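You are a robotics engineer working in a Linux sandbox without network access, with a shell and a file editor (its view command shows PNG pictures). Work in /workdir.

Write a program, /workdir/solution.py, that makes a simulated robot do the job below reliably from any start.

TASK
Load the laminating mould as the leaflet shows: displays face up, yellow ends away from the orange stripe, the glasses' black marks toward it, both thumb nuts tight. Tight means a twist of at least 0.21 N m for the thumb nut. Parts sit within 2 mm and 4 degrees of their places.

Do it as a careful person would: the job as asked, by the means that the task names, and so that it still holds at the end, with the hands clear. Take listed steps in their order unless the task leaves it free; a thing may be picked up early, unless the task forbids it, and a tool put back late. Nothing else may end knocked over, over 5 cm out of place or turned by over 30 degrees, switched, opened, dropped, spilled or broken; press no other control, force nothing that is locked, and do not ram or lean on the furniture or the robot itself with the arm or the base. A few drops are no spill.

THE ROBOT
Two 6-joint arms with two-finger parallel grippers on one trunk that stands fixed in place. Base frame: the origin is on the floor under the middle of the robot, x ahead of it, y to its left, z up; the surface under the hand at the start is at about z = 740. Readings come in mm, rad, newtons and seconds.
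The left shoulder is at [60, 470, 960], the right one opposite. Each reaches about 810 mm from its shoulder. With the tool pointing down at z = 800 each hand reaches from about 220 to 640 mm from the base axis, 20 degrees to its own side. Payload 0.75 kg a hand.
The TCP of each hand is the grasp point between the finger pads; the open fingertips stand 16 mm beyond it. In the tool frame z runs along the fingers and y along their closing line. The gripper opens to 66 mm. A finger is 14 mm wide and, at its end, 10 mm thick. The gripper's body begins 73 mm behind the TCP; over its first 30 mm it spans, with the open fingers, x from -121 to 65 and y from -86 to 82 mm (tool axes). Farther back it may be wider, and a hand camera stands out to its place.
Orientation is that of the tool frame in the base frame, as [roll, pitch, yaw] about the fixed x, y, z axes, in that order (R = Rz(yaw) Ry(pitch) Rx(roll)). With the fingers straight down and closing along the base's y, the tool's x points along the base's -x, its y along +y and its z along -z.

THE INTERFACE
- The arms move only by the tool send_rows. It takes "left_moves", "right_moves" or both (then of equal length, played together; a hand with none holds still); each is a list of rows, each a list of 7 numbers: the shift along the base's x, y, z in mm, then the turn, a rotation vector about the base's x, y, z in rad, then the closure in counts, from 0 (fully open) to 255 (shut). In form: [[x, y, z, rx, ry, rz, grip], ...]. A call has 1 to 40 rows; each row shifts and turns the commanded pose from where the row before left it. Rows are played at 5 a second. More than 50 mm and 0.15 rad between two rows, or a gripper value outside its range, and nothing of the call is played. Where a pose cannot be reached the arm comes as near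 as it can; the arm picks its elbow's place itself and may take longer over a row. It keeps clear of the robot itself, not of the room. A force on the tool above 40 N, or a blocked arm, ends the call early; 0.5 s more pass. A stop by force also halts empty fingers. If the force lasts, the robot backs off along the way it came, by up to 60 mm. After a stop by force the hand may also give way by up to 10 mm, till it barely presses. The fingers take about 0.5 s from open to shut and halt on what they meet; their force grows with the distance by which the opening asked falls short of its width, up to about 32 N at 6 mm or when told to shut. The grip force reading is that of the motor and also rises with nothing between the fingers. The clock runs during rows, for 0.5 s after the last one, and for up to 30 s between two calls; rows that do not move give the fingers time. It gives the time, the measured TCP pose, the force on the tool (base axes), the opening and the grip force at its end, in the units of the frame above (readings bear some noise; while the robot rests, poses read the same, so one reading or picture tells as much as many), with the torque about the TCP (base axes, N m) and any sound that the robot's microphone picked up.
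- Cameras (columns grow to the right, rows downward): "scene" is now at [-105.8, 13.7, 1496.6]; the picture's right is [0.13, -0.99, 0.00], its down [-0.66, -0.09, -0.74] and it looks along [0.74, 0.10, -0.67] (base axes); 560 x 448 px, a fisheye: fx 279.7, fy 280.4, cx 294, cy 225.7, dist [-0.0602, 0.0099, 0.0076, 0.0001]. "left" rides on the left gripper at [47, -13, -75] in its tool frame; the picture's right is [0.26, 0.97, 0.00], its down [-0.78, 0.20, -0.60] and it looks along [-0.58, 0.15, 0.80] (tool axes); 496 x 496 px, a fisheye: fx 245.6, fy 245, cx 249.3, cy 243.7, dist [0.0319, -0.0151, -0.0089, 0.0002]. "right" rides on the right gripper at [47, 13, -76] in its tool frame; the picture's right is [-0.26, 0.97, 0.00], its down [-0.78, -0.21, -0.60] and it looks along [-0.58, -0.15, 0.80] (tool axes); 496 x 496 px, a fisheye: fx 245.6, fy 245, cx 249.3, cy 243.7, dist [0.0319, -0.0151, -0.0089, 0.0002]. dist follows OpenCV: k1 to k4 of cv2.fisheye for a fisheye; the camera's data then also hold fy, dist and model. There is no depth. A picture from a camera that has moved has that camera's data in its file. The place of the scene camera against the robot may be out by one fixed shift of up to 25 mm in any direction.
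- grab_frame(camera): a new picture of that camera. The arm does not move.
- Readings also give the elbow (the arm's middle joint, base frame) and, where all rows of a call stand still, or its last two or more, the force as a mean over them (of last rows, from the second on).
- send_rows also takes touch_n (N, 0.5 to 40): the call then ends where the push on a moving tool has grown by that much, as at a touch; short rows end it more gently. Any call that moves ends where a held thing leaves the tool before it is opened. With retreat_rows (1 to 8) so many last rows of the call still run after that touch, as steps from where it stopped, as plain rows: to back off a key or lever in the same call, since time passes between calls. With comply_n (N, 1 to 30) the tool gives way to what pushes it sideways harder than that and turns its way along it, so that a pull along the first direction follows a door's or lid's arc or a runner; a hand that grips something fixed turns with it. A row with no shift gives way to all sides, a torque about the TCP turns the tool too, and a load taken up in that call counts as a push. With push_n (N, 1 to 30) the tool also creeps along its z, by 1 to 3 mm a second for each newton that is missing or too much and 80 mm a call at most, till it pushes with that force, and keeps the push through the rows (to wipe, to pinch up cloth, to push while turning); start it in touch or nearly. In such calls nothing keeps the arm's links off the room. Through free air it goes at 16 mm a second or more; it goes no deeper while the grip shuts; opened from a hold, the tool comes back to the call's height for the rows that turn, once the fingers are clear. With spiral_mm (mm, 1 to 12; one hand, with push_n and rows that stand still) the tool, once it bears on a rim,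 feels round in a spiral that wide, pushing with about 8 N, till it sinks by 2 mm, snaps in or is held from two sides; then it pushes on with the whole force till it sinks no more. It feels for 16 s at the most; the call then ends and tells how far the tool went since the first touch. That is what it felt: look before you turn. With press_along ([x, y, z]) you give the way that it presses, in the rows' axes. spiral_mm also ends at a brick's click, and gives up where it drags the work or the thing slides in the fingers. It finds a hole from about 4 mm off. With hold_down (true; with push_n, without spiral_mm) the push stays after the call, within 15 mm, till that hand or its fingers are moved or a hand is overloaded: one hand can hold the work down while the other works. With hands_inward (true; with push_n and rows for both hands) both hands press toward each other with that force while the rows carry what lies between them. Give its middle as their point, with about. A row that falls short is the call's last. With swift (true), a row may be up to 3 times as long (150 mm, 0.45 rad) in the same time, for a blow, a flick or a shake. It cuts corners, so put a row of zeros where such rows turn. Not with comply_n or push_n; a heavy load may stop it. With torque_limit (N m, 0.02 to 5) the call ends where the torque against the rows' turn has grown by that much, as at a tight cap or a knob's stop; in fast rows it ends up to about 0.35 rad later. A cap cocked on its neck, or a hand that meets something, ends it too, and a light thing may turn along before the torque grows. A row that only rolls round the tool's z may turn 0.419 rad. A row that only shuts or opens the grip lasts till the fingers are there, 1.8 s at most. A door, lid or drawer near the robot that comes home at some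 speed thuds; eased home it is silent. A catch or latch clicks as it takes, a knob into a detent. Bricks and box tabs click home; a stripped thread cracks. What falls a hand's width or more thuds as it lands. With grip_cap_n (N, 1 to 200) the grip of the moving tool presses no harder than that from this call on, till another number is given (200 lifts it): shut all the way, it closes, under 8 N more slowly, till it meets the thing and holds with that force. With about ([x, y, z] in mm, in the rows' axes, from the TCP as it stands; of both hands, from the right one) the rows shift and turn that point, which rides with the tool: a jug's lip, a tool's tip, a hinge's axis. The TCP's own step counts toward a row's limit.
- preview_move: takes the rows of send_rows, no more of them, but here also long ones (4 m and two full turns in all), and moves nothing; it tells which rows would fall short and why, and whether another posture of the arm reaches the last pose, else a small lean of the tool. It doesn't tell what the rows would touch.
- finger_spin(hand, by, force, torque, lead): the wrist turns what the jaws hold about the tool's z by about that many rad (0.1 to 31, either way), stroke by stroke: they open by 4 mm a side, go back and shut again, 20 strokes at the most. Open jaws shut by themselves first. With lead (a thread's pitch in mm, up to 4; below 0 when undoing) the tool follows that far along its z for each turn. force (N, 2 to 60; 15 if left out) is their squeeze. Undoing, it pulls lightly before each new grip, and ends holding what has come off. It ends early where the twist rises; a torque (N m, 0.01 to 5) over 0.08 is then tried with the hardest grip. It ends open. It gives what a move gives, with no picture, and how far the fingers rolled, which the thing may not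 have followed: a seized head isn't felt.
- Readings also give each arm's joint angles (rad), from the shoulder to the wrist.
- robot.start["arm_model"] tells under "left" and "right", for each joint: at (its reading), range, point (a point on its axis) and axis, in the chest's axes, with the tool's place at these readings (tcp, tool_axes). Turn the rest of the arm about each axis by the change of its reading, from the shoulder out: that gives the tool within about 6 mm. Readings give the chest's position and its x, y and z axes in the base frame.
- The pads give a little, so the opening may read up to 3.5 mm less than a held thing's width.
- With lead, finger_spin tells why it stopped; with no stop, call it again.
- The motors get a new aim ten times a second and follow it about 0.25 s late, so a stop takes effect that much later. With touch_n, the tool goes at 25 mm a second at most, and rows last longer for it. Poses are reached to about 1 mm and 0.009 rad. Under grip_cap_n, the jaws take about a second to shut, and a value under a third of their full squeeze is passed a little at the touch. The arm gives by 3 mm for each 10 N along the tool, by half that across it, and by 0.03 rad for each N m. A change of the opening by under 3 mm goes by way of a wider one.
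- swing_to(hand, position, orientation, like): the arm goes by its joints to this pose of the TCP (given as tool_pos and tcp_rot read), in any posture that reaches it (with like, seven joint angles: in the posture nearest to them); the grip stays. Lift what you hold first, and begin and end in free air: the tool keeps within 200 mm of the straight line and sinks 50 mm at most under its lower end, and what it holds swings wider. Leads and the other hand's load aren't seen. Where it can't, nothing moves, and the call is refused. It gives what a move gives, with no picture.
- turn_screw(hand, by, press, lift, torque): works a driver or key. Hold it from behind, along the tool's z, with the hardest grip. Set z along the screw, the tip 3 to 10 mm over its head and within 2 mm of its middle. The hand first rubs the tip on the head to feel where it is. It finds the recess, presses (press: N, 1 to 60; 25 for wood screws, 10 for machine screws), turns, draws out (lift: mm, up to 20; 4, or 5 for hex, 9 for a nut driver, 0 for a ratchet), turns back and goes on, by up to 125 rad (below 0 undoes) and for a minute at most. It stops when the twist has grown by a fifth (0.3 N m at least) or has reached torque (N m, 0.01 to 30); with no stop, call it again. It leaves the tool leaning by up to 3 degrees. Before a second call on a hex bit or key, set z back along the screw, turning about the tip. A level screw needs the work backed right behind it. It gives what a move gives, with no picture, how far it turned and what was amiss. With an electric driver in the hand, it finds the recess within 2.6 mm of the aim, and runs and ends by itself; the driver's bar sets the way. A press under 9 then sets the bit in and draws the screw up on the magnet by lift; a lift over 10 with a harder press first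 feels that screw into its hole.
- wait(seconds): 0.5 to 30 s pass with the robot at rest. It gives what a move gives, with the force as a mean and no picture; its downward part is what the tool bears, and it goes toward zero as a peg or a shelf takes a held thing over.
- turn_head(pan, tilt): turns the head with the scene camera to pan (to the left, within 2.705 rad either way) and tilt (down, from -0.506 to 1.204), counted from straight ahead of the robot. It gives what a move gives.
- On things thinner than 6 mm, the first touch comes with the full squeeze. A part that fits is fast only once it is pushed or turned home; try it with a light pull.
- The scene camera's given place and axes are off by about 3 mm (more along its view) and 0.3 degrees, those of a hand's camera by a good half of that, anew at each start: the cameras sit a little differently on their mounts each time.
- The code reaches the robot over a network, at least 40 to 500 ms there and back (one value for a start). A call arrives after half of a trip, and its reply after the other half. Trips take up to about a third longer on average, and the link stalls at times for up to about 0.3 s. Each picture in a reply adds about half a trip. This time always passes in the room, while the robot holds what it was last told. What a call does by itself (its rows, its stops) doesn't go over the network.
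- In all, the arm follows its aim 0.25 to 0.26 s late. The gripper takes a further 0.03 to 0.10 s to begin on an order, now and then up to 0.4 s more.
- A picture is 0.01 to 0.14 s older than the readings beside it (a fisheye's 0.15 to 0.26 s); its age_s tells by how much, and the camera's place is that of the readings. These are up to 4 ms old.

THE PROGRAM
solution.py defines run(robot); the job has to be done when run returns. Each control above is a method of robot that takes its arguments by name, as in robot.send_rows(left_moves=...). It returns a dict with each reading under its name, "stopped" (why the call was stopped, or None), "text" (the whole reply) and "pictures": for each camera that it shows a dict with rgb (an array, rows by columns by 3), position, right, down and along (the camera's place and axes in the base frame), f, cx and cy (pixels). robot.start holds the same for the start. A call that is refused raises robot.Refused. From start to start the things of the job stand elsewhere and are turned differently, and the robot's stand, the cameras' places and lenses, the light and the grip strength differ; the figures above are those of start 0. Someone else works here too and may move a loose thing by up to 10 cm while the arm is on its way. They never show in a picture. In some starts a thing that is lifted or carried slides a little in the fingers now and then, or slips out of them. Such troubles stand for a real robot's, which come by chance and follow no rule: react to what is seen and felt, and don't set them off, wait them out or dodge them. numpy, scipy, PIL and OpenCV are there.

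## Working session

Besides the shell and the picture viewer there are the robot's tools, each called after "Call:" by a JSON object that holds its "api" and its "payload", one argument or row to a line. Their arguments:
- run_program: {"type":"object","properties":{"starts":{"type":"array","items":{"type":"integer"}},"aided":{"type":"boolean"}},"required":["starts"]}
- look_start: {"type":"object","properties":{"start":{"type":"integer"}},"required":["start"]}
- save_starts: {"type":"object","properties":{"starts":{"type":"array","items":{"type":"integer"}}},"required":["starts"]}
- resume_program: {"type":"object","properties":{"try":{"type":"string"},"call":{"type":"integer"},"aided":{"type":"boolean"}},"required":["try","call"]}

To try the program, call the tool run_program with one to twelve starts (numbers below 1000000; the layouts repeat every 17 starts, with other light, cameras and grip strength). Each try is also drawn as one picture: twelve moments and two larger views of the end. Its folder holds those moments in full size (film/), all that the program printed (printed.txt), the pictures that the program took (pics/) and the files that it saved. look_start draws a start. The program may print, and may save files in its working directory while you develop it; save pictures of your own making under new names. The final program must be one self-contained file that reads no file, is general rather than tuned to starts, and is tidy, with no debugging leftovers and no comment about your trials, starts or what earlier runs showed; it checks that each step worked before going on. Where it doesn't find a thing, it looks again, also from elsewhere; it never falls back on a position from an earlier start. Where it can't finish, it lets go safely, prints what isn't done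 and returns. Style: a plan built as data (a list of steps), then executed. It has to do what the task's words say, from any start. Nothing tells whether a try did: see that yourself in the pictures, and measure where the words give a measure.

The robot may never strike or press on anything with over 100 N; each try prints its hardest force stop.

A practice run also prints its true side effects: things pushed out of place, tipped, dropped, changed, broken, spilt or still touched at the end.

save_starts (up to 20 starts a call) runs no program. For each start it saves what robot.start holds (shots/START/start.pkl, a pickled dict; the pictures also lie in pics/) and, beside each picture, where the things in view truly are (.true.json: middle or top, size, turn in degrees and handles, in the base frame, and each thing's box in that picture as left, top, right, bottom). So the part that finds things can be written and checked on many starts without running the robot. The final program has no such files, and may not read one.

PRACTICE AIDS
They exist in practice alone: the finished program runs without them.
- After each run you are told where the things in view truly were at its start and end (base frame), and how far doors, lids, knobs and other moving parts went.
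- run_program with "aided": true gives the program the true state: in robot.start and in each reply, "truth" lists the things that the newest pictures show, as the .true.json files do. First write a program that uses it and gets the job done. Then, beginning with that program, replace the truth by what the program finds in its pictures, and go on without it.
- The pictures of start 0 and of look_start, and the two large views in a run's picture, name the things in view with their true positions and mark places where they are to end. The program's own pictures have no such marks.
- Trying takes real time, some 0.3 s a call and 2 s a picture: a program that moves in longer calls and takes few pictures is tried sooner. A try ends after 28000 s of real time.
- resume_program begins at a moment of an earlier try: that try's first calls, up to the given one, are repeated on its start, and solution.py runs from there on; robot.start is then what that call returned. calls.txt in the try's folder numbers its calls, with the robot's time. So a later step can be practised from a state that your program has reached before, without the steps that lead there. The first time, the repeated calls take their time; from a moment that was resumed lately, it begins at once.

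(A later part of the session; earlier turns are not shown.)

```bash
cd /workdir && cat src/55_ground.py src/60_bench.py src/65_stock.py dev/e5.py dev/rec.py dev/build.py dev/replay.py dev/v.py dev/u.py
```

```text
# ---------------------------------------------------------------- room to move

def along_edges(corners, step):
    """Points on the lines between all corners of a convex body, one for each cell of that size."""
    pairs = np.array(list(itertools.combinations(corners, 2)))
    t = np.linspace(0, 1, 2 + int(2 * norm(pairs[:, 0] - pairs[:, 1]).max() / step))[:, None]
    points = np.r_[corners, (pairs[:, :1] + t * (pairs[:, 1:] - pairs[:, :1])).reshape(-1, 3)]
    return points[np.unique(np.floor(points / step), axis=0, return_index=True)[1]]


@functools.cache
def skin(shape):
    """Points on the underside of a shape."""
    low, high = shape.corners.min(0), shape.corners.max(0)
    grid = lattice(*(np.linspace(a + 0.3, b - 0.3, int((b - a) / 6) + 2) for a, b in zip(low[:2], high[:2])), (0,))
    columns = grid[:, None] + np.outer(np.arange(0, high[2]), [0, 0, 1])
    inside = shape.depth(columns.reshape(-1, 3) + [0, 0, 0.05]).reshape(len(grid), -1) > 0
    return columns[np.arange(len(grid)), inside.argmax(1)][inside.any(1)]


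def lattice(*axes):
    return np.array(list(itertools.product(*axes)), float)


TIP = 16.5
FINGERTIP = lattice(np.linspace(-7, 7, 5), np.linspace(0, 10, 4), (TIP, 10, 3))
FINGER = np.vstack([along_edges(part, 8.0) for part in FINGER_PARTS])
FINGER = np.r_[FINGER[FINGER[:, 2] < 0], lattice((-7, 0, 7), (0, 5, 10), (-4, -11))]
BODY = lattice(np.linspace(-121, 65, 12), np.linspace(-86, 86, 11), (-73, -103))


def both_fingers(points, gap):
    return np.r_[on_finger(points, 1, gap), on_finger(points, -1, gap)]


class Ground:
    """A map of the heights of the things and of the leaflet boards, one cell to a millimetre."""

    CORNER, SIZE = np.array([50, -850]), (900, 1700)

    def __init__(self, things, board):
        x, y = (np.arange(n, dtype=np.float32) + np.float32(c) for n, c in zip(self.SIZE, self.CORNER))
        a, b, _, c = np.float32((0, 0, 0, 0) if board is None else inv(board)[1])
        self.maps = {0: TABLE + np.clip(1.9 * (a * x[:, None] + b * y + c), 0, 290)}
        for thing in things:
            self.paint(thing.shape, thing.T)

    def paint(self, shape, T):
        for solid in shape.solids:
            corners = apply(T, solid.points)[:, :2] - self.CORNER
            low, high = np.maximum(corners.min(0).astype(int), 0), np.minimum(corners.max(0).astype(int) + 2, self.SIZE)
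            if (high <= low).any():
                continue
            inside = np.zeros(high - low, np.uint8)
            cv2.fillConvexPoly(inside, cv2.convexHull(np.rint((corners - low)[:, ::-1]).astype(np.int32)), 1)
            i, j = np.nonzero(inside)
            planes = solid.planes * [1, 1, 1, -1] @ inv(T)
            planes = planes[planes[:, 2] > 0.5]
            z = (-(np.c_[i, j] + low + self.CORNER) @ planes[:, :2].T - planes[:, 3]) / planes[:, 2]
            np.maximum.at(self.maps[0], (i + low[0], j + low[1]), z.min(1, initial=apply(T, solid.points)[:, 2].max()))

    def height(self, points, grow=0):
        """The greatest height within grow mm of each point."""
        if grow not in self.maps:
            self.maps[grow] = cv2.dilate(self.maps[0], cv2.getStructuringElement(cv2.MORPH_ELLIPSE, (2 * grow + 1,) * 2))
        i, j = (np.clip(points[..., k] + (0.5 - self.CORNER[k]), 0, self.SIZE[k] - 1).astype(np.int32) for k in (0, 1))
        return self.maps[grow][i, j]

    def over(self, T, points, grow):
        """For each pose, how high the points that ride on it stay over the ground."""
        T = T.astype(np.float32)
        placed = points.astype(np.float32) @ np.swapaxes(T[..., :3, :3], -1, -2) + T[..., None, :3, 3]
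        return (placed[..., 2] - self.height(placed, grow)).min(-1)

    def over_hand(self, T, gap, grow=2):
        """The same for the hand without its fingertips."""
        return np.minimum(self.over(T, both_fingers(FINGER, gap), grow + 1), self.over(T, BODY, 12) - 4)

    def over_all(self, T, gap, load=None, grow=12):
        points = both_fingers(FINGERTIP, gap)
        if load is not None:
            points = np.r_[points, load]
        return np.minimum(self.over(T, points, grow), self.over_hand(T, gap, grow - 1))

# ---------------------------------------------------------------- the bench: arms, things, looking and travelling

class Trouble(Exception):
    """A step did not go as meant."""


def sight_noise(T):
    """What a picture cannot be trusted with, for a thing at T in the camera's frame."""
    way, far = unit(inv(T)[:3, 3]), norm(T[:3, 3])
    noise = spread(0.05 + 0.0012 * far, 0.15)
    noise[:3, :3] += np.outer(way, way) * (0.004 * far) ** 2
    return noise


class Bench:
    """What the robot knows of its table, and its ways of looking and of getting about."""

    def __init__(self, robot):
        self.robot, self.belief = robot, Belief()
        self.arms = [Arm(robot, hand, self.belief) for hand in HANDS]
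        self.head = Head(robot, self.belief)
        self.things, self.board, self.mould = [], None, None
        self.random = np.random.default_rng(0)

    def add(self, kind, T, cov):
        self.things.append(Thing(self.belief, kind, T, cov))
        return self.things[-1]

    def all(self, *kinds):
        return [thing for thing in self.things if thing.kind in kinds]

    def ground(self, *without):
        return Ground([t for t in self.things if t not in without and t.carrier not in self.arms], self.board)

    def blockers(self, view, T, shape, but=None, through=()):
        """What may hide a shape at T in the camera's frame. Kinds in through do so even from just behind it."""
        camera, centre = inv(view.camera()[0]), apply(T, shape.centre)
        found = []
        for thing in self.things:
            place = camera @ thing.T
            other = apply(place, thing.shape.centre)
            apart = np.arccos(np.clip(unit(centre) @ unit(other), -1, 1))
            if thing is not but and apart < 1.2 * (shape.radius / norm(centre) + thing.shape.radius / norm(other)):
                found.append((thing.shape, place, *((2.0, 0.2) if thing.kind in through else (-0.2, 0))))
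        return found

    def sight(self, view, thing, least=0.5, slack=0):
        """Fits a thing to a picture and, if the fit is good, learns from it. Gives the fit and whether it was good."""
        T, _, cov = self.belief.relative(view.camera, thing.frame)
        noise = sight_noise(T) + slack
        found = fit(view, thing.shape, T, cov + noise, self.blockers(view, T, thing.shape, thing))
        good = bool(found) and found.share > least and found.support > 60 and found.cost < 30
        if found:
            note('  fit', thing.kind.name, 'share', found.share, 'sup', int(found.support), 'cost', found.cost, between(T, found.T) * [1, 1, 1, 57, 57, 57], '' if good else 'BAD')
        if good:
            self.belief.learn(view.camera, thing.frame, found.T, found.info, noise)
        return found, good

    def travel(self, arm, goal, margin=20):
        """Moves to a posture, no higher than it takes to pass over everything. The other arm makes way first."""
        for other in self.arms:
            if other is not arm and goal is not arm.parked and np.abs(other.q - other.parked).max() > 0.1:
                self.travel(other, other.parked)
        path = arm.q + (goal - arm.q) * np.linspace(0, 1, 60)[:, None]
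        tools = arm.pose_at(path)
        room = self.ground().over_all(tools, arm.gap, arm.load_points())
        run = np.r_[0, np.cumsum(norm(np.diff(tools[:, :3, 3], axis=0)) + 100 * norm(np.diff(tools[:, :3, :3], axis=0)).max(1))]
        wanted = np.minimum(margin, np.maximum(np.minimum(room[0] + run / 2, room[-1] + (run[-1] - run) / 2), 8))
        lift = np.maximum(np.maximum(wanted - room, 0) - 0.5 * np.abs(run[:, None] - run), 0).max(1)
        tools = np.concatenate([shift(z=h) @ T[None] for T, h in [(tools[0], lift[0] / 2), *zip(tools, lift), (tools[-1], lift[-1] / 2)]])
        path = np.vstack([arm.solve(tools), goal])
        return arm.follow(path, 30 if arm.load else 45)

    def outlooks(self, arm, centres, near, far, count=3000):
        """Random postures from which the hand's camera has one of the points in the free part of its picture."""
        draw, centres = self.random.uniform, self.random.choice(centres, count)
        heading = np.arctan2(*(centres - arm.linkage.shoulder).T[1::-1]) + draw(-1.2, 1.2, count)
        R = turns(2, heading) @ turns(1, draw(-0.9, 0.3, count)) @ DOWN @ turns(2, draw(-np.pi, np.pi, count))
        ways = unit(np.c_[draw(-0.5, 0.35, count), draw(-0.4, 0.4, count), np.ones(count)])
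        offsets = arm.eye[:3, 3] + ways * draw(near, far, count)[:, None]
        q = arm.solve(poses(R, centres - np.einsum("nij,nj->ni", R, offsets)))
        q = q[arm.linkage.room(q) > 0.02]
        return q[self.ground().over_all(arm.pose_at(q), arm.gap, arm.load_points()) > 25]

    def prospects(self, arm, q, points):
        """For each posture and point: whether the picture would show it, how steeply and from how far."""
        cameras = arm.pose_at(q) @ arm.eye
        sights = points - cameras[:, None, :3, 3]
        return arm.lens.shows(arm.lens.project(sights @ cameras[:, :3, :3])), -unit(sights)[..., 2], norm(sights)

    def view_of(self, arm, points, near, far, earlier=()):
        """Takes a picture of the points from a posture that is not far away and differs from the earlier ones."""
        q = self.outlooks(arm, points.mean(0)[None], near, far)
        if not len(q):
            raise Trouble("no place to look from")
        shown, steep, distance = self.prospects(arm, q, points)
        score = (shown * steep * np.sqrt(near / distance)).mean(1) - 0.03 * norm((q - arm.q) * [2, 2, 2, 1, 1, 0.6])
        for other in earlier:
            score -= 0.4 * np.exp(-norm((q - other) * [2, 2, 2, 1.5, 1.5, 0.7]) ** 2)
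        self.travel(arm, q[score.argmax()])
        return arm.picture()

    def survey(self, low, high):
        """Takes pictures with the hands' cameras, till they show each place between two corners twice."""
        cells = lattice(np.arange(low[0], high[0], 25), np.arange(low[1], high[1], 25), (TABLE + 10,))
        cells = cells[self.ground(*self.things).height(cells, 12) <= TABLE]
        wanting, views = np.full(len(cells), 2.0), []
        for arm in sorted(self.arms, key=lambda a: -norm(a.q - a.parked)):
            side = cells[:, 1] * np.sign(arm.linkage.shoulder[1]) > -30
            if not side.any():
                continue
            q = self.outlooks(arm, cells[side], 220, 330)
            shown, steep, distance = self.prospects(arm, q, cells)
            worth = shown * np.clip((steep - 0.6) / 0.2, 0, 1) * np.clip((420 - distance) / 120, 0, 1)
            chosen = []
            while len(chosen) < 9:
                gain = np.minimum(worth, wanting)[:, side].sum(1)
                if gain.max() < 6:
                    break
                chosen.append(q[gain.argmax()])
                wanting = np.maximum(wanting - worth[gain.argmax()], 0)
                worth[norm(q - chosen[-1]) < 0.4] = 0
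            while chosen:
                self.travel(arm, chosen.pop(np.argmin([norm(goal - arm.q) for goal in chosen])))
                views.append(arm.picture())
                self.sight(views[-1], self.mould)
        return views

# ---------------------------------------------------------------- taking stock of the table

LOW, HIGH = np.array([240.0, -520.0]), np.array([760.0, 560.0])


def overview(bench, view, kind, low, high, turned=None):
    """Where a big thing lies in a picture of the head's camera, or None."""
    camera, fits = view.camera()[0], []
    for _, T in candidates(view, kind, low, high, TABLE, 3.5, 6, turned):
        wide = spread([25 if kind is BOARD else 6, 6, 12 if kind is BOARD else 1], [0.2, 0.2, 3])
        found = fit(view, kind.shape, inv(camera) @ T, wide)
        if found and found.share > 0.47 and found.support > 100:
            fits.append(found)
    if not fits:
        return None
    T = max(fits, key=lambda f: f.share * f.support ** 0.5).T
    T = camera @ T @ (HALF_TURN if kind.mark and facing(view, kind, T) < 0 else np.eye(4))
    return flat(*T[:2, 3], TABLE, yaw_of(T))


def find_mould(bench):
    """Finds the mould and the leaflets with the head's camera."""
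    for arm in bench.arms:
        bench.travel(arm, arm.parked)
    for pan, tilt in ((0, 0.8), (0.35, 0.85), (-0.35, 0.85), (0, 1.05), (0, 0.55)):
        view = bench.head.picture(pan, tilt)
        T = overview(bench, view, MOULD, LOW, HIGH)
        if T is not None:
            bench.mould = bench.add(MOULD, T, spread([20, 20, 0.1], [0.03, 0.03, 2]))
            bench.sight(view, bench.mould, 0.45)
            bench.board = overview(bench, view, BOARD, np.array([600.0, -600.0]), np.array([900.0, 600.0]), (-1.72, -1.42))
            return view
    raise Trouble("the mould is not to be seen")


def calibrate(bench, arm):
    """Shows the mould to a hand's camera from several sides, which tells the errors of the arm."""
    postures, views = [], []
    for _ in range(9):
        points = apply(bench.mould.T, lattice((-110, -40, 40, 110), (-75, 0, 75), (DECK,)))
        view = bench.view_of(arm, points, *((170, 290) if views else (260, 330)), postures)
        postures.append(arm.q)
        if bench.sight(view, bench.mould)[1]:
            views.append(view)
        if len(views) == 5:
            return views
    raise Trouble(f"the {arm.hand} hand's camera does not find the mould")

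def run(robot):
    B=Bench(robot); v=find_mould(B); note('mould',B.mould.T[:3,3],np.degrees(yaw_of(B.mould.T)),'board',None if B.board is None else (B.board[:2,3].round(),np.degrees(yaw_of(B.board)).round(1)))
    for a in B.arms: calibrate(B,a)
    B.board=overview(B,v,BOARD,np.array([600.0, -600.0]), np.array([900.0, 600.0]), (-1.72, -1.42))
    note('mould',B.mould.T[:3,3],np.degrees(yaw_of(B.mould.T)),'board',None if B.board is None else (B.board[:2,3].round(),np.degrees(yaw_of(B.board)).round(1)),B.head.error)
    global VIEWS,BENCH
    BENCH=B; VIEWS=B.survey(LOW,HIGH); note(len(VIEWS))

import pickle as _pickle, time as _time, traceback as _tb
class _Rec:
    def __init__(s,robot): s.robot=robot; s.start=robot.start; s.Refused=robot.Refused; s.log=[('start',{},robot.start)]
    def __getattr__(s,name):
        def call(**kw):
            r=getattr(s.robot,name)(**kw); s.log.append((name,kw,r)); return r
        return call
_run=run
_notes=open('notes.txt','w')
REC=None
def note(*a):
    _notes.write('[%d] '%(len(REC.log)-1)+' '.join(np.array2string(x,precision=2,suppress_small=True,max_line_width=200) if isinstance(x,np.ndarray) else '%.2f'%x if isinstance(x,float) else str(x) for x in a)+'\n'); _notes.flush()
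def run(robot):
    global REC
    REC=_Rec(robot)
    try: _run(REC)
    except Exception: print(_tb.format_exc()[-900:])
    finally: _pickle.dump(REC.log,open('log.pkl','wb'))
import glob,sys
parts=[open(f).read() for f in sorted(glob.glob('/workdir/src/[0-8]*.py'))]
open('/workdir/dev/lib.py','w').write(''.join(parts))
if len(sys.argv)>1:
    open('/workdir/solution.py','w').write(''.join(parts)+''.join(open(f).read() for f in sys.argv[1:]))
"""usage: from replay import *; S=load_solution(path); S['_run'](Replay(run))"""
import pickle,glob,numpy as np
class End(BaseException): pass
class Replay:
    Refused=type('Refused',(Exception,),{})
    def __init__(s,run,stop=None,strict=True):
        s.full=pickle.load(open(f'/workdir/runs/{run}/log.pkl','rb')); s.start=s.full[0][2]; s.log=s.full[:1]; s.stop=stop or len(s.full); s.strict=strict
    def __getattr__(s,name):
        def call(**kw):
            n=len(s.log)
            if n>=s.stop: raise End()
            e=s.full[n]
            if s.strict and (e[0]!=name or set(kw)!=set(e[1])): print('diverged at',n,name,list(kw),e[0],list(e[1])); raise End()
            s.log.append(e); return e[2]
        return call
def fmt(a): return ' '.join(np.array2string(x,precision=2,suppress_small=True,max_line_width=200) if isinstance(x,np.ndarray) else '%.2f'%x if isinstance(x,float) else str(x) for x in a)
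def program(run,path=None,stop=None,quiet=True):
    src=open(path or f'/workdir/runs/{run}/solution.py').read().split('\nimport pickle as _pickle')[0]
    import types,sys
    M=types.ModuleType('sol'); sys.modules['sol']=M; G=M.__dict__; exec(compile(src,'sol','exec'),G); R=Replay(run,stop); G['REC']=R
    G['note']=(lambda *a:None) if quiet else (lambda *a:print('[%d]'%(len(R.log)-1),fmt(a)))
    return G,R
"""v.py run call [call...]: pictures with believed things drawn"""
from ba import *
import sys
KN={k.name:k for k in (MOULD,REST,GUIDE,PLATE,NUT,PAD,DISPLAY,GLASS)}
L=pickle.load(open(f'../runs/{sys.argv[1]}/log.pkl','rb')); ims=[]; lab=[]; a=sys.argv[2:]; raw='raw' in a; big='big' in a
calls=[]
for x in a:
    if '-' in x: lo,hi=map(int,x.split('-')); calls+=[i for i in range(lo,min(hi+1,len(L))) if L[i][0]=='grab_frame']
    elif x.isdigit(): calls.append(int(x))
for i in calls:
    n,kw,r=L[i]; v=View(r['pictures'][kw['camera']]); s=2 if big else 1
    if 'eye' in r: mask_gripper(v,r['eye'],r['gap'])
    it=[(KN[k].shape,inv(r['cam'])@T) for k,T in r.get('things',[])] if not raw else []
    ims.append(overlay(v,it,s,cols=((255,0,255),(0,255,0),(0,200,255)))[s*40:s*440]); lab.append(i)
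sheet(ims,2 if big else 4,'a',labels=lab)
import numpy as np, cv2, pickle
np.set_printoptions(precision=3, suppress=True, linewidth=200)
def load(run):
    import glob
    return pickle.load(open(glob.glob(f'/workdir/runs/{run}*/log.pkl')[0],'rb'))
def frames(log):
    out=[]; last=None
    for r in log:
        if 'time' in r: last=r
        for c,p in r['pictures'].items():
            out.append(dict(cam=c,pic=p,read=last,truth=r.get('truth')))
    return out
def sheet(ims,cols,name,scale=1,flip=False,labels=None):
    ims=[np.ascontiguousarray(im[::-1,::-1] if flip else im) for im in ims]
    if scale!=1: ims=[cv2.resize(im,None,fx=scale,fy=scale,interpolation=cv2.INTER_CUBIC if scale>1 else cv2.INTER_AREA) for im in ims]
    H=max(i.shape[0] for i in ims); W=max(i.shape[1] for i in ims)
    rows=(len(ims)+cols-1)//cols
    o=np.zeros((rows*H,cols*W,3),np.uint8)
    for k,im in enumerate(ims):
        if im.ndim==2: im=np.dstack([im]*3)
        y,x=(k//cols)*H,(k%cols)*W
        o[y:y+im.shape[0],x:x+im.shape[1]]=im
        if labels is not None: cv2.putText(o,str(labels[k]),(x+3,y+16),0,0.55,(255,255,0),1,cv2.LINE_AA)
    cv2.imwrite('/workdir/pics/'+name+'.png',o[:,:,::-1])
```

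```bash
cd /workdir && cat dev/aid.py dev/e3.py dev/reach.py; cat dev/t18.py
```

```text
KIND={'laminating mould':MOULD,'end guide':GUIDE,'silicone pad':PAD,'bare display':DISPLAY,'cover glass':GLASS,'press plate':PLATE,'thumb nut':NUT}
D6=np.array([1,1,1,57.3,57.3,57.3])
def true_pose(t):
    k=KIND.get(t['name'],REST); T=flat(*t['centre'],np.radians(t['yaw']))@shift(z=-t['size'][2]/2)
    if k not in SHEETS and abs(T[2,3]-740)<1.1: T[2,3]=740
    return T@flat(0,7,0,np.pi) if k is GUIDE else T
def P(x,y,z,yaw=0,pit=0,roll=0): return pose(rot([0,0,yaw])@rot([0,pit,0])@rot([roll,0,0])@DOWN,[x,y,z])
def setup(robot,rest=None):
    B=Bench(robot); B.boards=(740,0)
    for a in B.arms:
        a.sg=np.sign(a.linkage.shoulder[1]); a.home=a.solve(P(270,a.sg*600,1020,a.sg*0.5)); B.travel(a,a.home)
    tr=robot.grab_frame(camera='scene')['truth']
    for t in tr:
        if t['name'] in KIND or 'rest' in t['name']:
            k=KIND.get(t['name'],REST); tl=t['tilt']+0.1
            B.add(k,true_pose(t),spread([4,4,0.6 if k in SHEETS else 0.1],[tl*.7,tl*.7,2]))
    B.mould=B.things[0]
    return B
def near(B,kind,x,y): return min((t for t in B.things if t.kind is kind),key=lambda t:norm(t.T[:2,3]-[x,y]))
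def calibrate(B,a,n=5):
    seen=[]; pts=apply(B.mould.T,lattice((-110,-40,40,110),(-75,0,75),(15,)))
    for k in range(n):
        q=B.best_outlook(a,pts,*((260,330) if k==0 else (170,290)),seen); seen.append(q); B.travel(a,q); B.sight(a,a.picture(),B.mould)
    note(a.error[0]*1000,a.error[2]*1000)
def look(B,a,*things):
    v=a.picture(); tr=REC.log[-1][2].get('truth',[])
    fs=[B.sight(a,v,t) for t in things]
    REC.log[-1][2].update(cam=a.camera()[0],eye=a.eye,gap=a.gap,things=[(t.kind.name,t.T) for t in B.things])
    for t in things:
        c=[x for x in tr if KIND.get(x['name']) is t.kind]
        if c:
            x=min(c,key=lambda x:norm(true_pose(x)[:3,3]-t.T[:3,3])); note('   true',t.kind.name,x['centre'],x['yaw'],x['tilt'],x['foot_top_z'],'est',apply(t.T,t.shape.centre),np.degrees(yaw_of(t.T)),np.degrees(tilt_of(t.T)))
    return fs
def hold_of(y,z,spin,lean,x=0):
    """tool pose in thing frame; lowest fingertip point at height z; spin=0 closes along the thing's y"""
    R=rot([0,0,spin])@rot([0,lean,0])@DOWN
    tips=np.array([[-7,0,16.5],[7,0,16.5]])@R.T
    return pose(R,np.array([x,y,z])-(tips.mean(0) if abs(lean)<.1 else tips[tips[:,2].argmin()]))
def up(h): return shift(z=h)
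def pick(B,a,t,hold,width,gap=66,force=None,press=0,settled=None):
    if a.gap<64: a.jaws(66,3)
    B.travel(a,a.solve(up(50)@t.T@hold)); look(B,a,t)
    h=max(10,t.kind.height-apply(hold,[4,0,16])[2]+6)
    a.follow(a.line(up(h)@t.T@hold),15); look(B,a,t)
    if gap<64: a.jaws(gap,3)
    note('settled',a.settle(up(h)@t.T@hold))
    a.follow(a.line(up(-press)@t.T@hold),8,free=not press); note('down',between(t.T@hold,a.T)*D6,a.reply[a.hand+'_ft_force'])
    if force: a.jaws(0,6,grip_cap_n=force)
    else: a.jaws(max(0,width-8),5)
    note('closed',a.gap,a.reply[a.hand+'_grip_force'],between(t.T@hold,a.T)*D6)
    t.hand_to(a); a.load=t
    if settled is not None: t.local=t.local@hold@inv(settled); hold=settled
    t.loosen(2,2)
    a.follow(a.line(up(25)@a.T),8); note('lifted',a.gap,a.reply[a.hand+'_grip_force']); f=look(B,a,t)[0]; note('inhand',between(inv(hold),t.local)*D6)
    return f and f.share>0.5 and a.gap>width-5
def place(B,a,target,hover,opening,refs=(),press=0,carrier=None):
    t=a.load; l0=t.local
    want=lambda h: up(h)@target()@inv(t.local)
    B.travel(a,a.solve(want(hover+8))); t.loosen(0.5,0.5); look(B,a,*refs,t); note('slid',between(l0,t.local)*D6)
    a.follow(a.line(want(hover)),10); note('settled',a.settle(want(hover),0.6)); look(B,a,*refs,t); note('settled',a.settle(want(hover),0.6), between(target(),t.T)*D6)
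    a.follow(a.line(want(-press)),5,free=not press); note('down',between(target(),t.T)*D6,a.reply[a.hand+'_ft_force']); t.loosen(0.5,1); look(B,a,*refs,t); note('down2',between(target(),t.T)*D6)
    t.hand_to(carrier); a.load=None; t.loosen(1,1); a.jaws(opening,4); note('opened',a.gap)
    a.follow(a.line(up(45)@a.T),10); a.jaws(66,2); look(B,a,*refs,t); note('RESULT',between(target(),t.T)*D6)
def touch(B,a,x,y,z,spin,lean,gap):
    a.jaws(66,2); h=hold_of(y,z,spin,lean,x); B.travel(a,a.solve(up(8)@B.mould.T@h)); look(B,a,B.mould); a.jaws(gap,3)
    a.follow(a.line(up(-4)@B.mould.T@h),4,free=False); e=inv(B.mould.T)@a.T
    note('TOUCH',spin,lean,'gap',a.gap,'height off',e[2,3]-h[2,3],a.reply[a.hand+'_ft_force'])
    look(B,a,B.mould); note('TOUCH seen',(inv(B.mould.T)@a.T)[2,3]-h[2,3])
    a.follow(a.line(up(25)@a.T),8)
def bay(B,side,z): return lambda: B.mould.T@flat(side*BAY,0,z)
def best_spin(a,T,y,z,spins,lean=0,also=None):
    hs=[hold_of(y,z,s,l) for s in spins for l in np.atleast_1d(lean)]
    return max(hs,key=lambda h:min(0.1,*[a.linkage.room(a.solve(X@h)) for X in ([T] if also is None else [T,also])])+0.01*-h[2,2])

def run(robot):
    B=setup(robot); L,R=B.arms; m=B.mould; c=m.T[:2,3]; H=np.pi/2
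    def lost(a,t,T):
        a.jaws(66,3); t.hand_to(None); a.load=None; t.put(T,[6,6,.2],[.1,.1,10])
    if norm(c-[376,-47])<5:     # layout 0
        calibrate(B,R)
        for (x,y),(sx,sy),lean,skew in (((416,-260),(1,1),(0,),0.6),((288,-279),(1,-1),(0,),0),((499,-323),(-1,-1),(.5,-.5),0),((576,-377),(-1,1),(.7,-.7),0)):
            g=near(B,GUIDE,x,y); tg=lambda: m.T@flat(sx*BAY,sy*PIN_Y,DECK,np.pi*(sy>0))
            h=best_spin(R,g.T,0,7,(0,np.pi),lean,also=tg()); note('GUIDE',lean,skew)
            if pick(B,R,g,flat(0,0,0,skew)@h,14.2,gap=34+15*skew,force=20,settled=h) or R.gap>10: place(B,R,tg,15,22,(m,),press=-5,carrier=m)
        B.travel(R,R.home); calibrate(B,L)
        for k,x,y,z in ((DISPLAY,563,95,24),):
            p=near(B,k,x,y); h=best_spin(L,p.T,0,-2,(H,-H),(0.4,-0.4),also=bay(B,-1,z)())
            if pick(B,L,p,h,58,force=10): place(B,L,bay(B,-1,z),15,66,(m,),press=-2,carrier=m)
    elif norm(c-[376,135])<5:   # layout 1
        calibrate(B,L)
        p=near(B,PLATE,381,405); h=best_spin(L,p.T,0,17,(H,-H),also=m.T)
        if pick(B,L,p,h,19.4,gap=40,force=40) or L.gap>12: place(B,L,bay(B,0,24),26,34,(m,),press=-4,carrier=m)
        B.travel(L,L.home); calibrate(B,R)
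        n=near(B,NUT,431,-72); n.local=flat(*n.T[:3,3],-np.pi/2); h=hold_of(0,6,np.pi/2,0)
        if pick(B,R,n,h,30,gap=46,force=15) or R.gap>25:
            want=lambda h: up(h)@m.T@flat(STUD_X,0,53)@inv(n.local)
            B.travel(R,R.solve(want(12))); look(B,R,m,p,n); R.follow(R.line(want(3)),8); look(B,R,m,p,n); note('settled',R.settle(want(3),0.8))
            R.follow(R.line(want(-5)),3,free=False); note('down',between(want(0),R.T)*D6,R.reply['right_ft_force']); look(B,R,m,p,n)
            for k in range(4):
                r=robot.finger_spin(hand='right',by=31,force=15,torque=0.3,lead=1.25); R.take(r); note(r['text'].split('time:')[0],r['text'][-300:],between(want(0),R.T)*D6,R.gap); R.picture()
    else:
        calibrate(B,R)
        g=near(B,GLASS,600,-400); T0=flat(560,-430,740,yaw_of(g.T))
        for k,(lean,y,skew) in enumerate(((0.5,0,0),(0.8,0,0),(0.8,35,0),(0.8,-35,0.22),(0.5,45,-0.22))):
            h=best_spin(R,g.T,y,0,(H,-H),(lean,-lean)); note('hold',lean,y,skew,h[2,0]); T=g.T.copy(); T=flat(*T[:2,3],740,yaw_of(T))
            if pick(B,R,g,shift(0,y)@flat(0,0,0,skew)@shift(0,-y)@h,58,force=9,press=2,settled=h): place(B,R,lambda:flat(630,-420,740,yaw_of(T0)),6,66,press=0)
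            else: lost(R,g,T)
        R.jaws(66,2); h=best_spin(R,g.T,0,1,(0,np.pi),(0.7,-0.7)); h=hold_of(0,1,0.3-yaw_of(g.T),-0.7)
        B.travel(R,R.solve(up(20)@g.T@h)); look(B,R,g); R.jaws(20,3); R.follow(R.line(up(-4)@g.T@h),5,free=False); note('pressed',R.reply['right_ft_force'])
        T=shift(-15,-25)@g.T@flat(0,0,0,0.5); R.follow(R.line(up(-4)@T@h),5,free=False); note('dragged',R.reply['right_ft_force'],T[:2,3],np.degrees(yaw_of(T)))
        R.follow(R.line(up(40)@T@h),8); R.jaws(66,3); g.put(T,[10,10,.2],[.1,.1,15]); look(B,R,g)
from u import *; from kin import *
import json
def things(i):
    seen={}
    for c in ['scene','left','right']:
        for t in json.load(open(f'/workdir/shots/{i}/pics/000_{c}.true.json'))['things']:
            seen[(t['name'],tuple(t['centre']))]=t
    return [seen[k] for k in sorted(seen)]
SH={'L':np.array([60,470.]),'R':np.array([60,-470.])}
def minlean(p,z,ydir,sh):
    # lean about the closing line ydir (horizontal)
    for a in np.radians(np.arange(0,66,2.5)):
        for s in (1,-1):
            x=np.array([-ydir[1],ydir[0]])*s
            w=p-216*np.sin(a)*x; wz=z+216*np.cos(a)-960
            r=np.linalg.norm(w-sh)
            d=np.hypot(r,wz)
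            if d>603: continue
            a1=np.arctan2(r,wz)-np.arccos((306**2+d*d-300**2)/(2*306*d))
            if a1<1.41: return int(round(np.degrees(a)))
    return 99
if __name__=='__main__':
  for i in range(17):
    out=[]
    for t in things(i):
        n=t['name']; c=np.array(t['centre'][:2]); a=np.radians(t['yaw']); X=np.array([np.cos(a),np.sin(a)]); Y=np.array([-X[1],X[0]])
        if n in('bare display','cover glass','silicone pad'):
            b=min((minlean(c+o*Y,t['centre'][2]-3,X,sh),abs(o),k) for k,sh in SH.items() for o in (-45,0,45))
            b0=min((minlean(c,t['centre'][2]-3,X,sh),k) for k,sh in SH.items())
            out.append(f"{n.split()[1][:3]}:{b0[1]}{b0[0]}/{b[2]}{b[0]}")
        elif n=='end guide':
            b=min((minlean(c,748,Y,sh),k) for k,sh in SH.items()); out.append(f"g:{b[1]}{b[0]}")
        elif n=='thumb nut':
            b=min((minlean(c,745,np.array([-(c-sh)[1],(c-sh)[0]])/np.linalg.norm(c-sh),sh),k) for k,sh in SH.items()); out.append(f"n:{b[1]}{b[0]}")
        elif n=='laminating mould':
            s='M['
            for x,y in ((-45,72),(-45,-72),(45,72),(45,-72),(-45,0),(45,0),(0,0),(-103,0),(103,0)):
                p=c+x*X+y*Y; s+=' %d/%d'%tuple(np.linalg.norm(p-SH[k]) for k in 'LR')
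            m=s+']'
    print(i,' '.join(out)); print('    ',m)
from ba import *; from reach import things; import json,time,lib
lib.note=lambda *a:None
exec(open('aid.py').read())
for i in range(17):
    v=View(pickle.load(open(f'../shots/{i}/start.pkl','rb'))['pictures']['scene']); v.camera=lambda:(v.T,None)
    T=overview(None,v,MOULD,LOW,HIGH); W=true_pose([t for t in things(i) if t['name']=='laminating mould'][0])
    Bd=overview(None,v,BOARD,np.array([600.0, -600.0]), np.array([900.0, 600.0]), (-1.72, -1.42))
    print(i,(between(W,T)*D6)[[0,1,5]].round(),facing(v,MOULD,inv(v.T)@T),None if Bd is None else (Bd[:2,3].round(),np.degrees(yaw_of(Bd)).round(1)))
```

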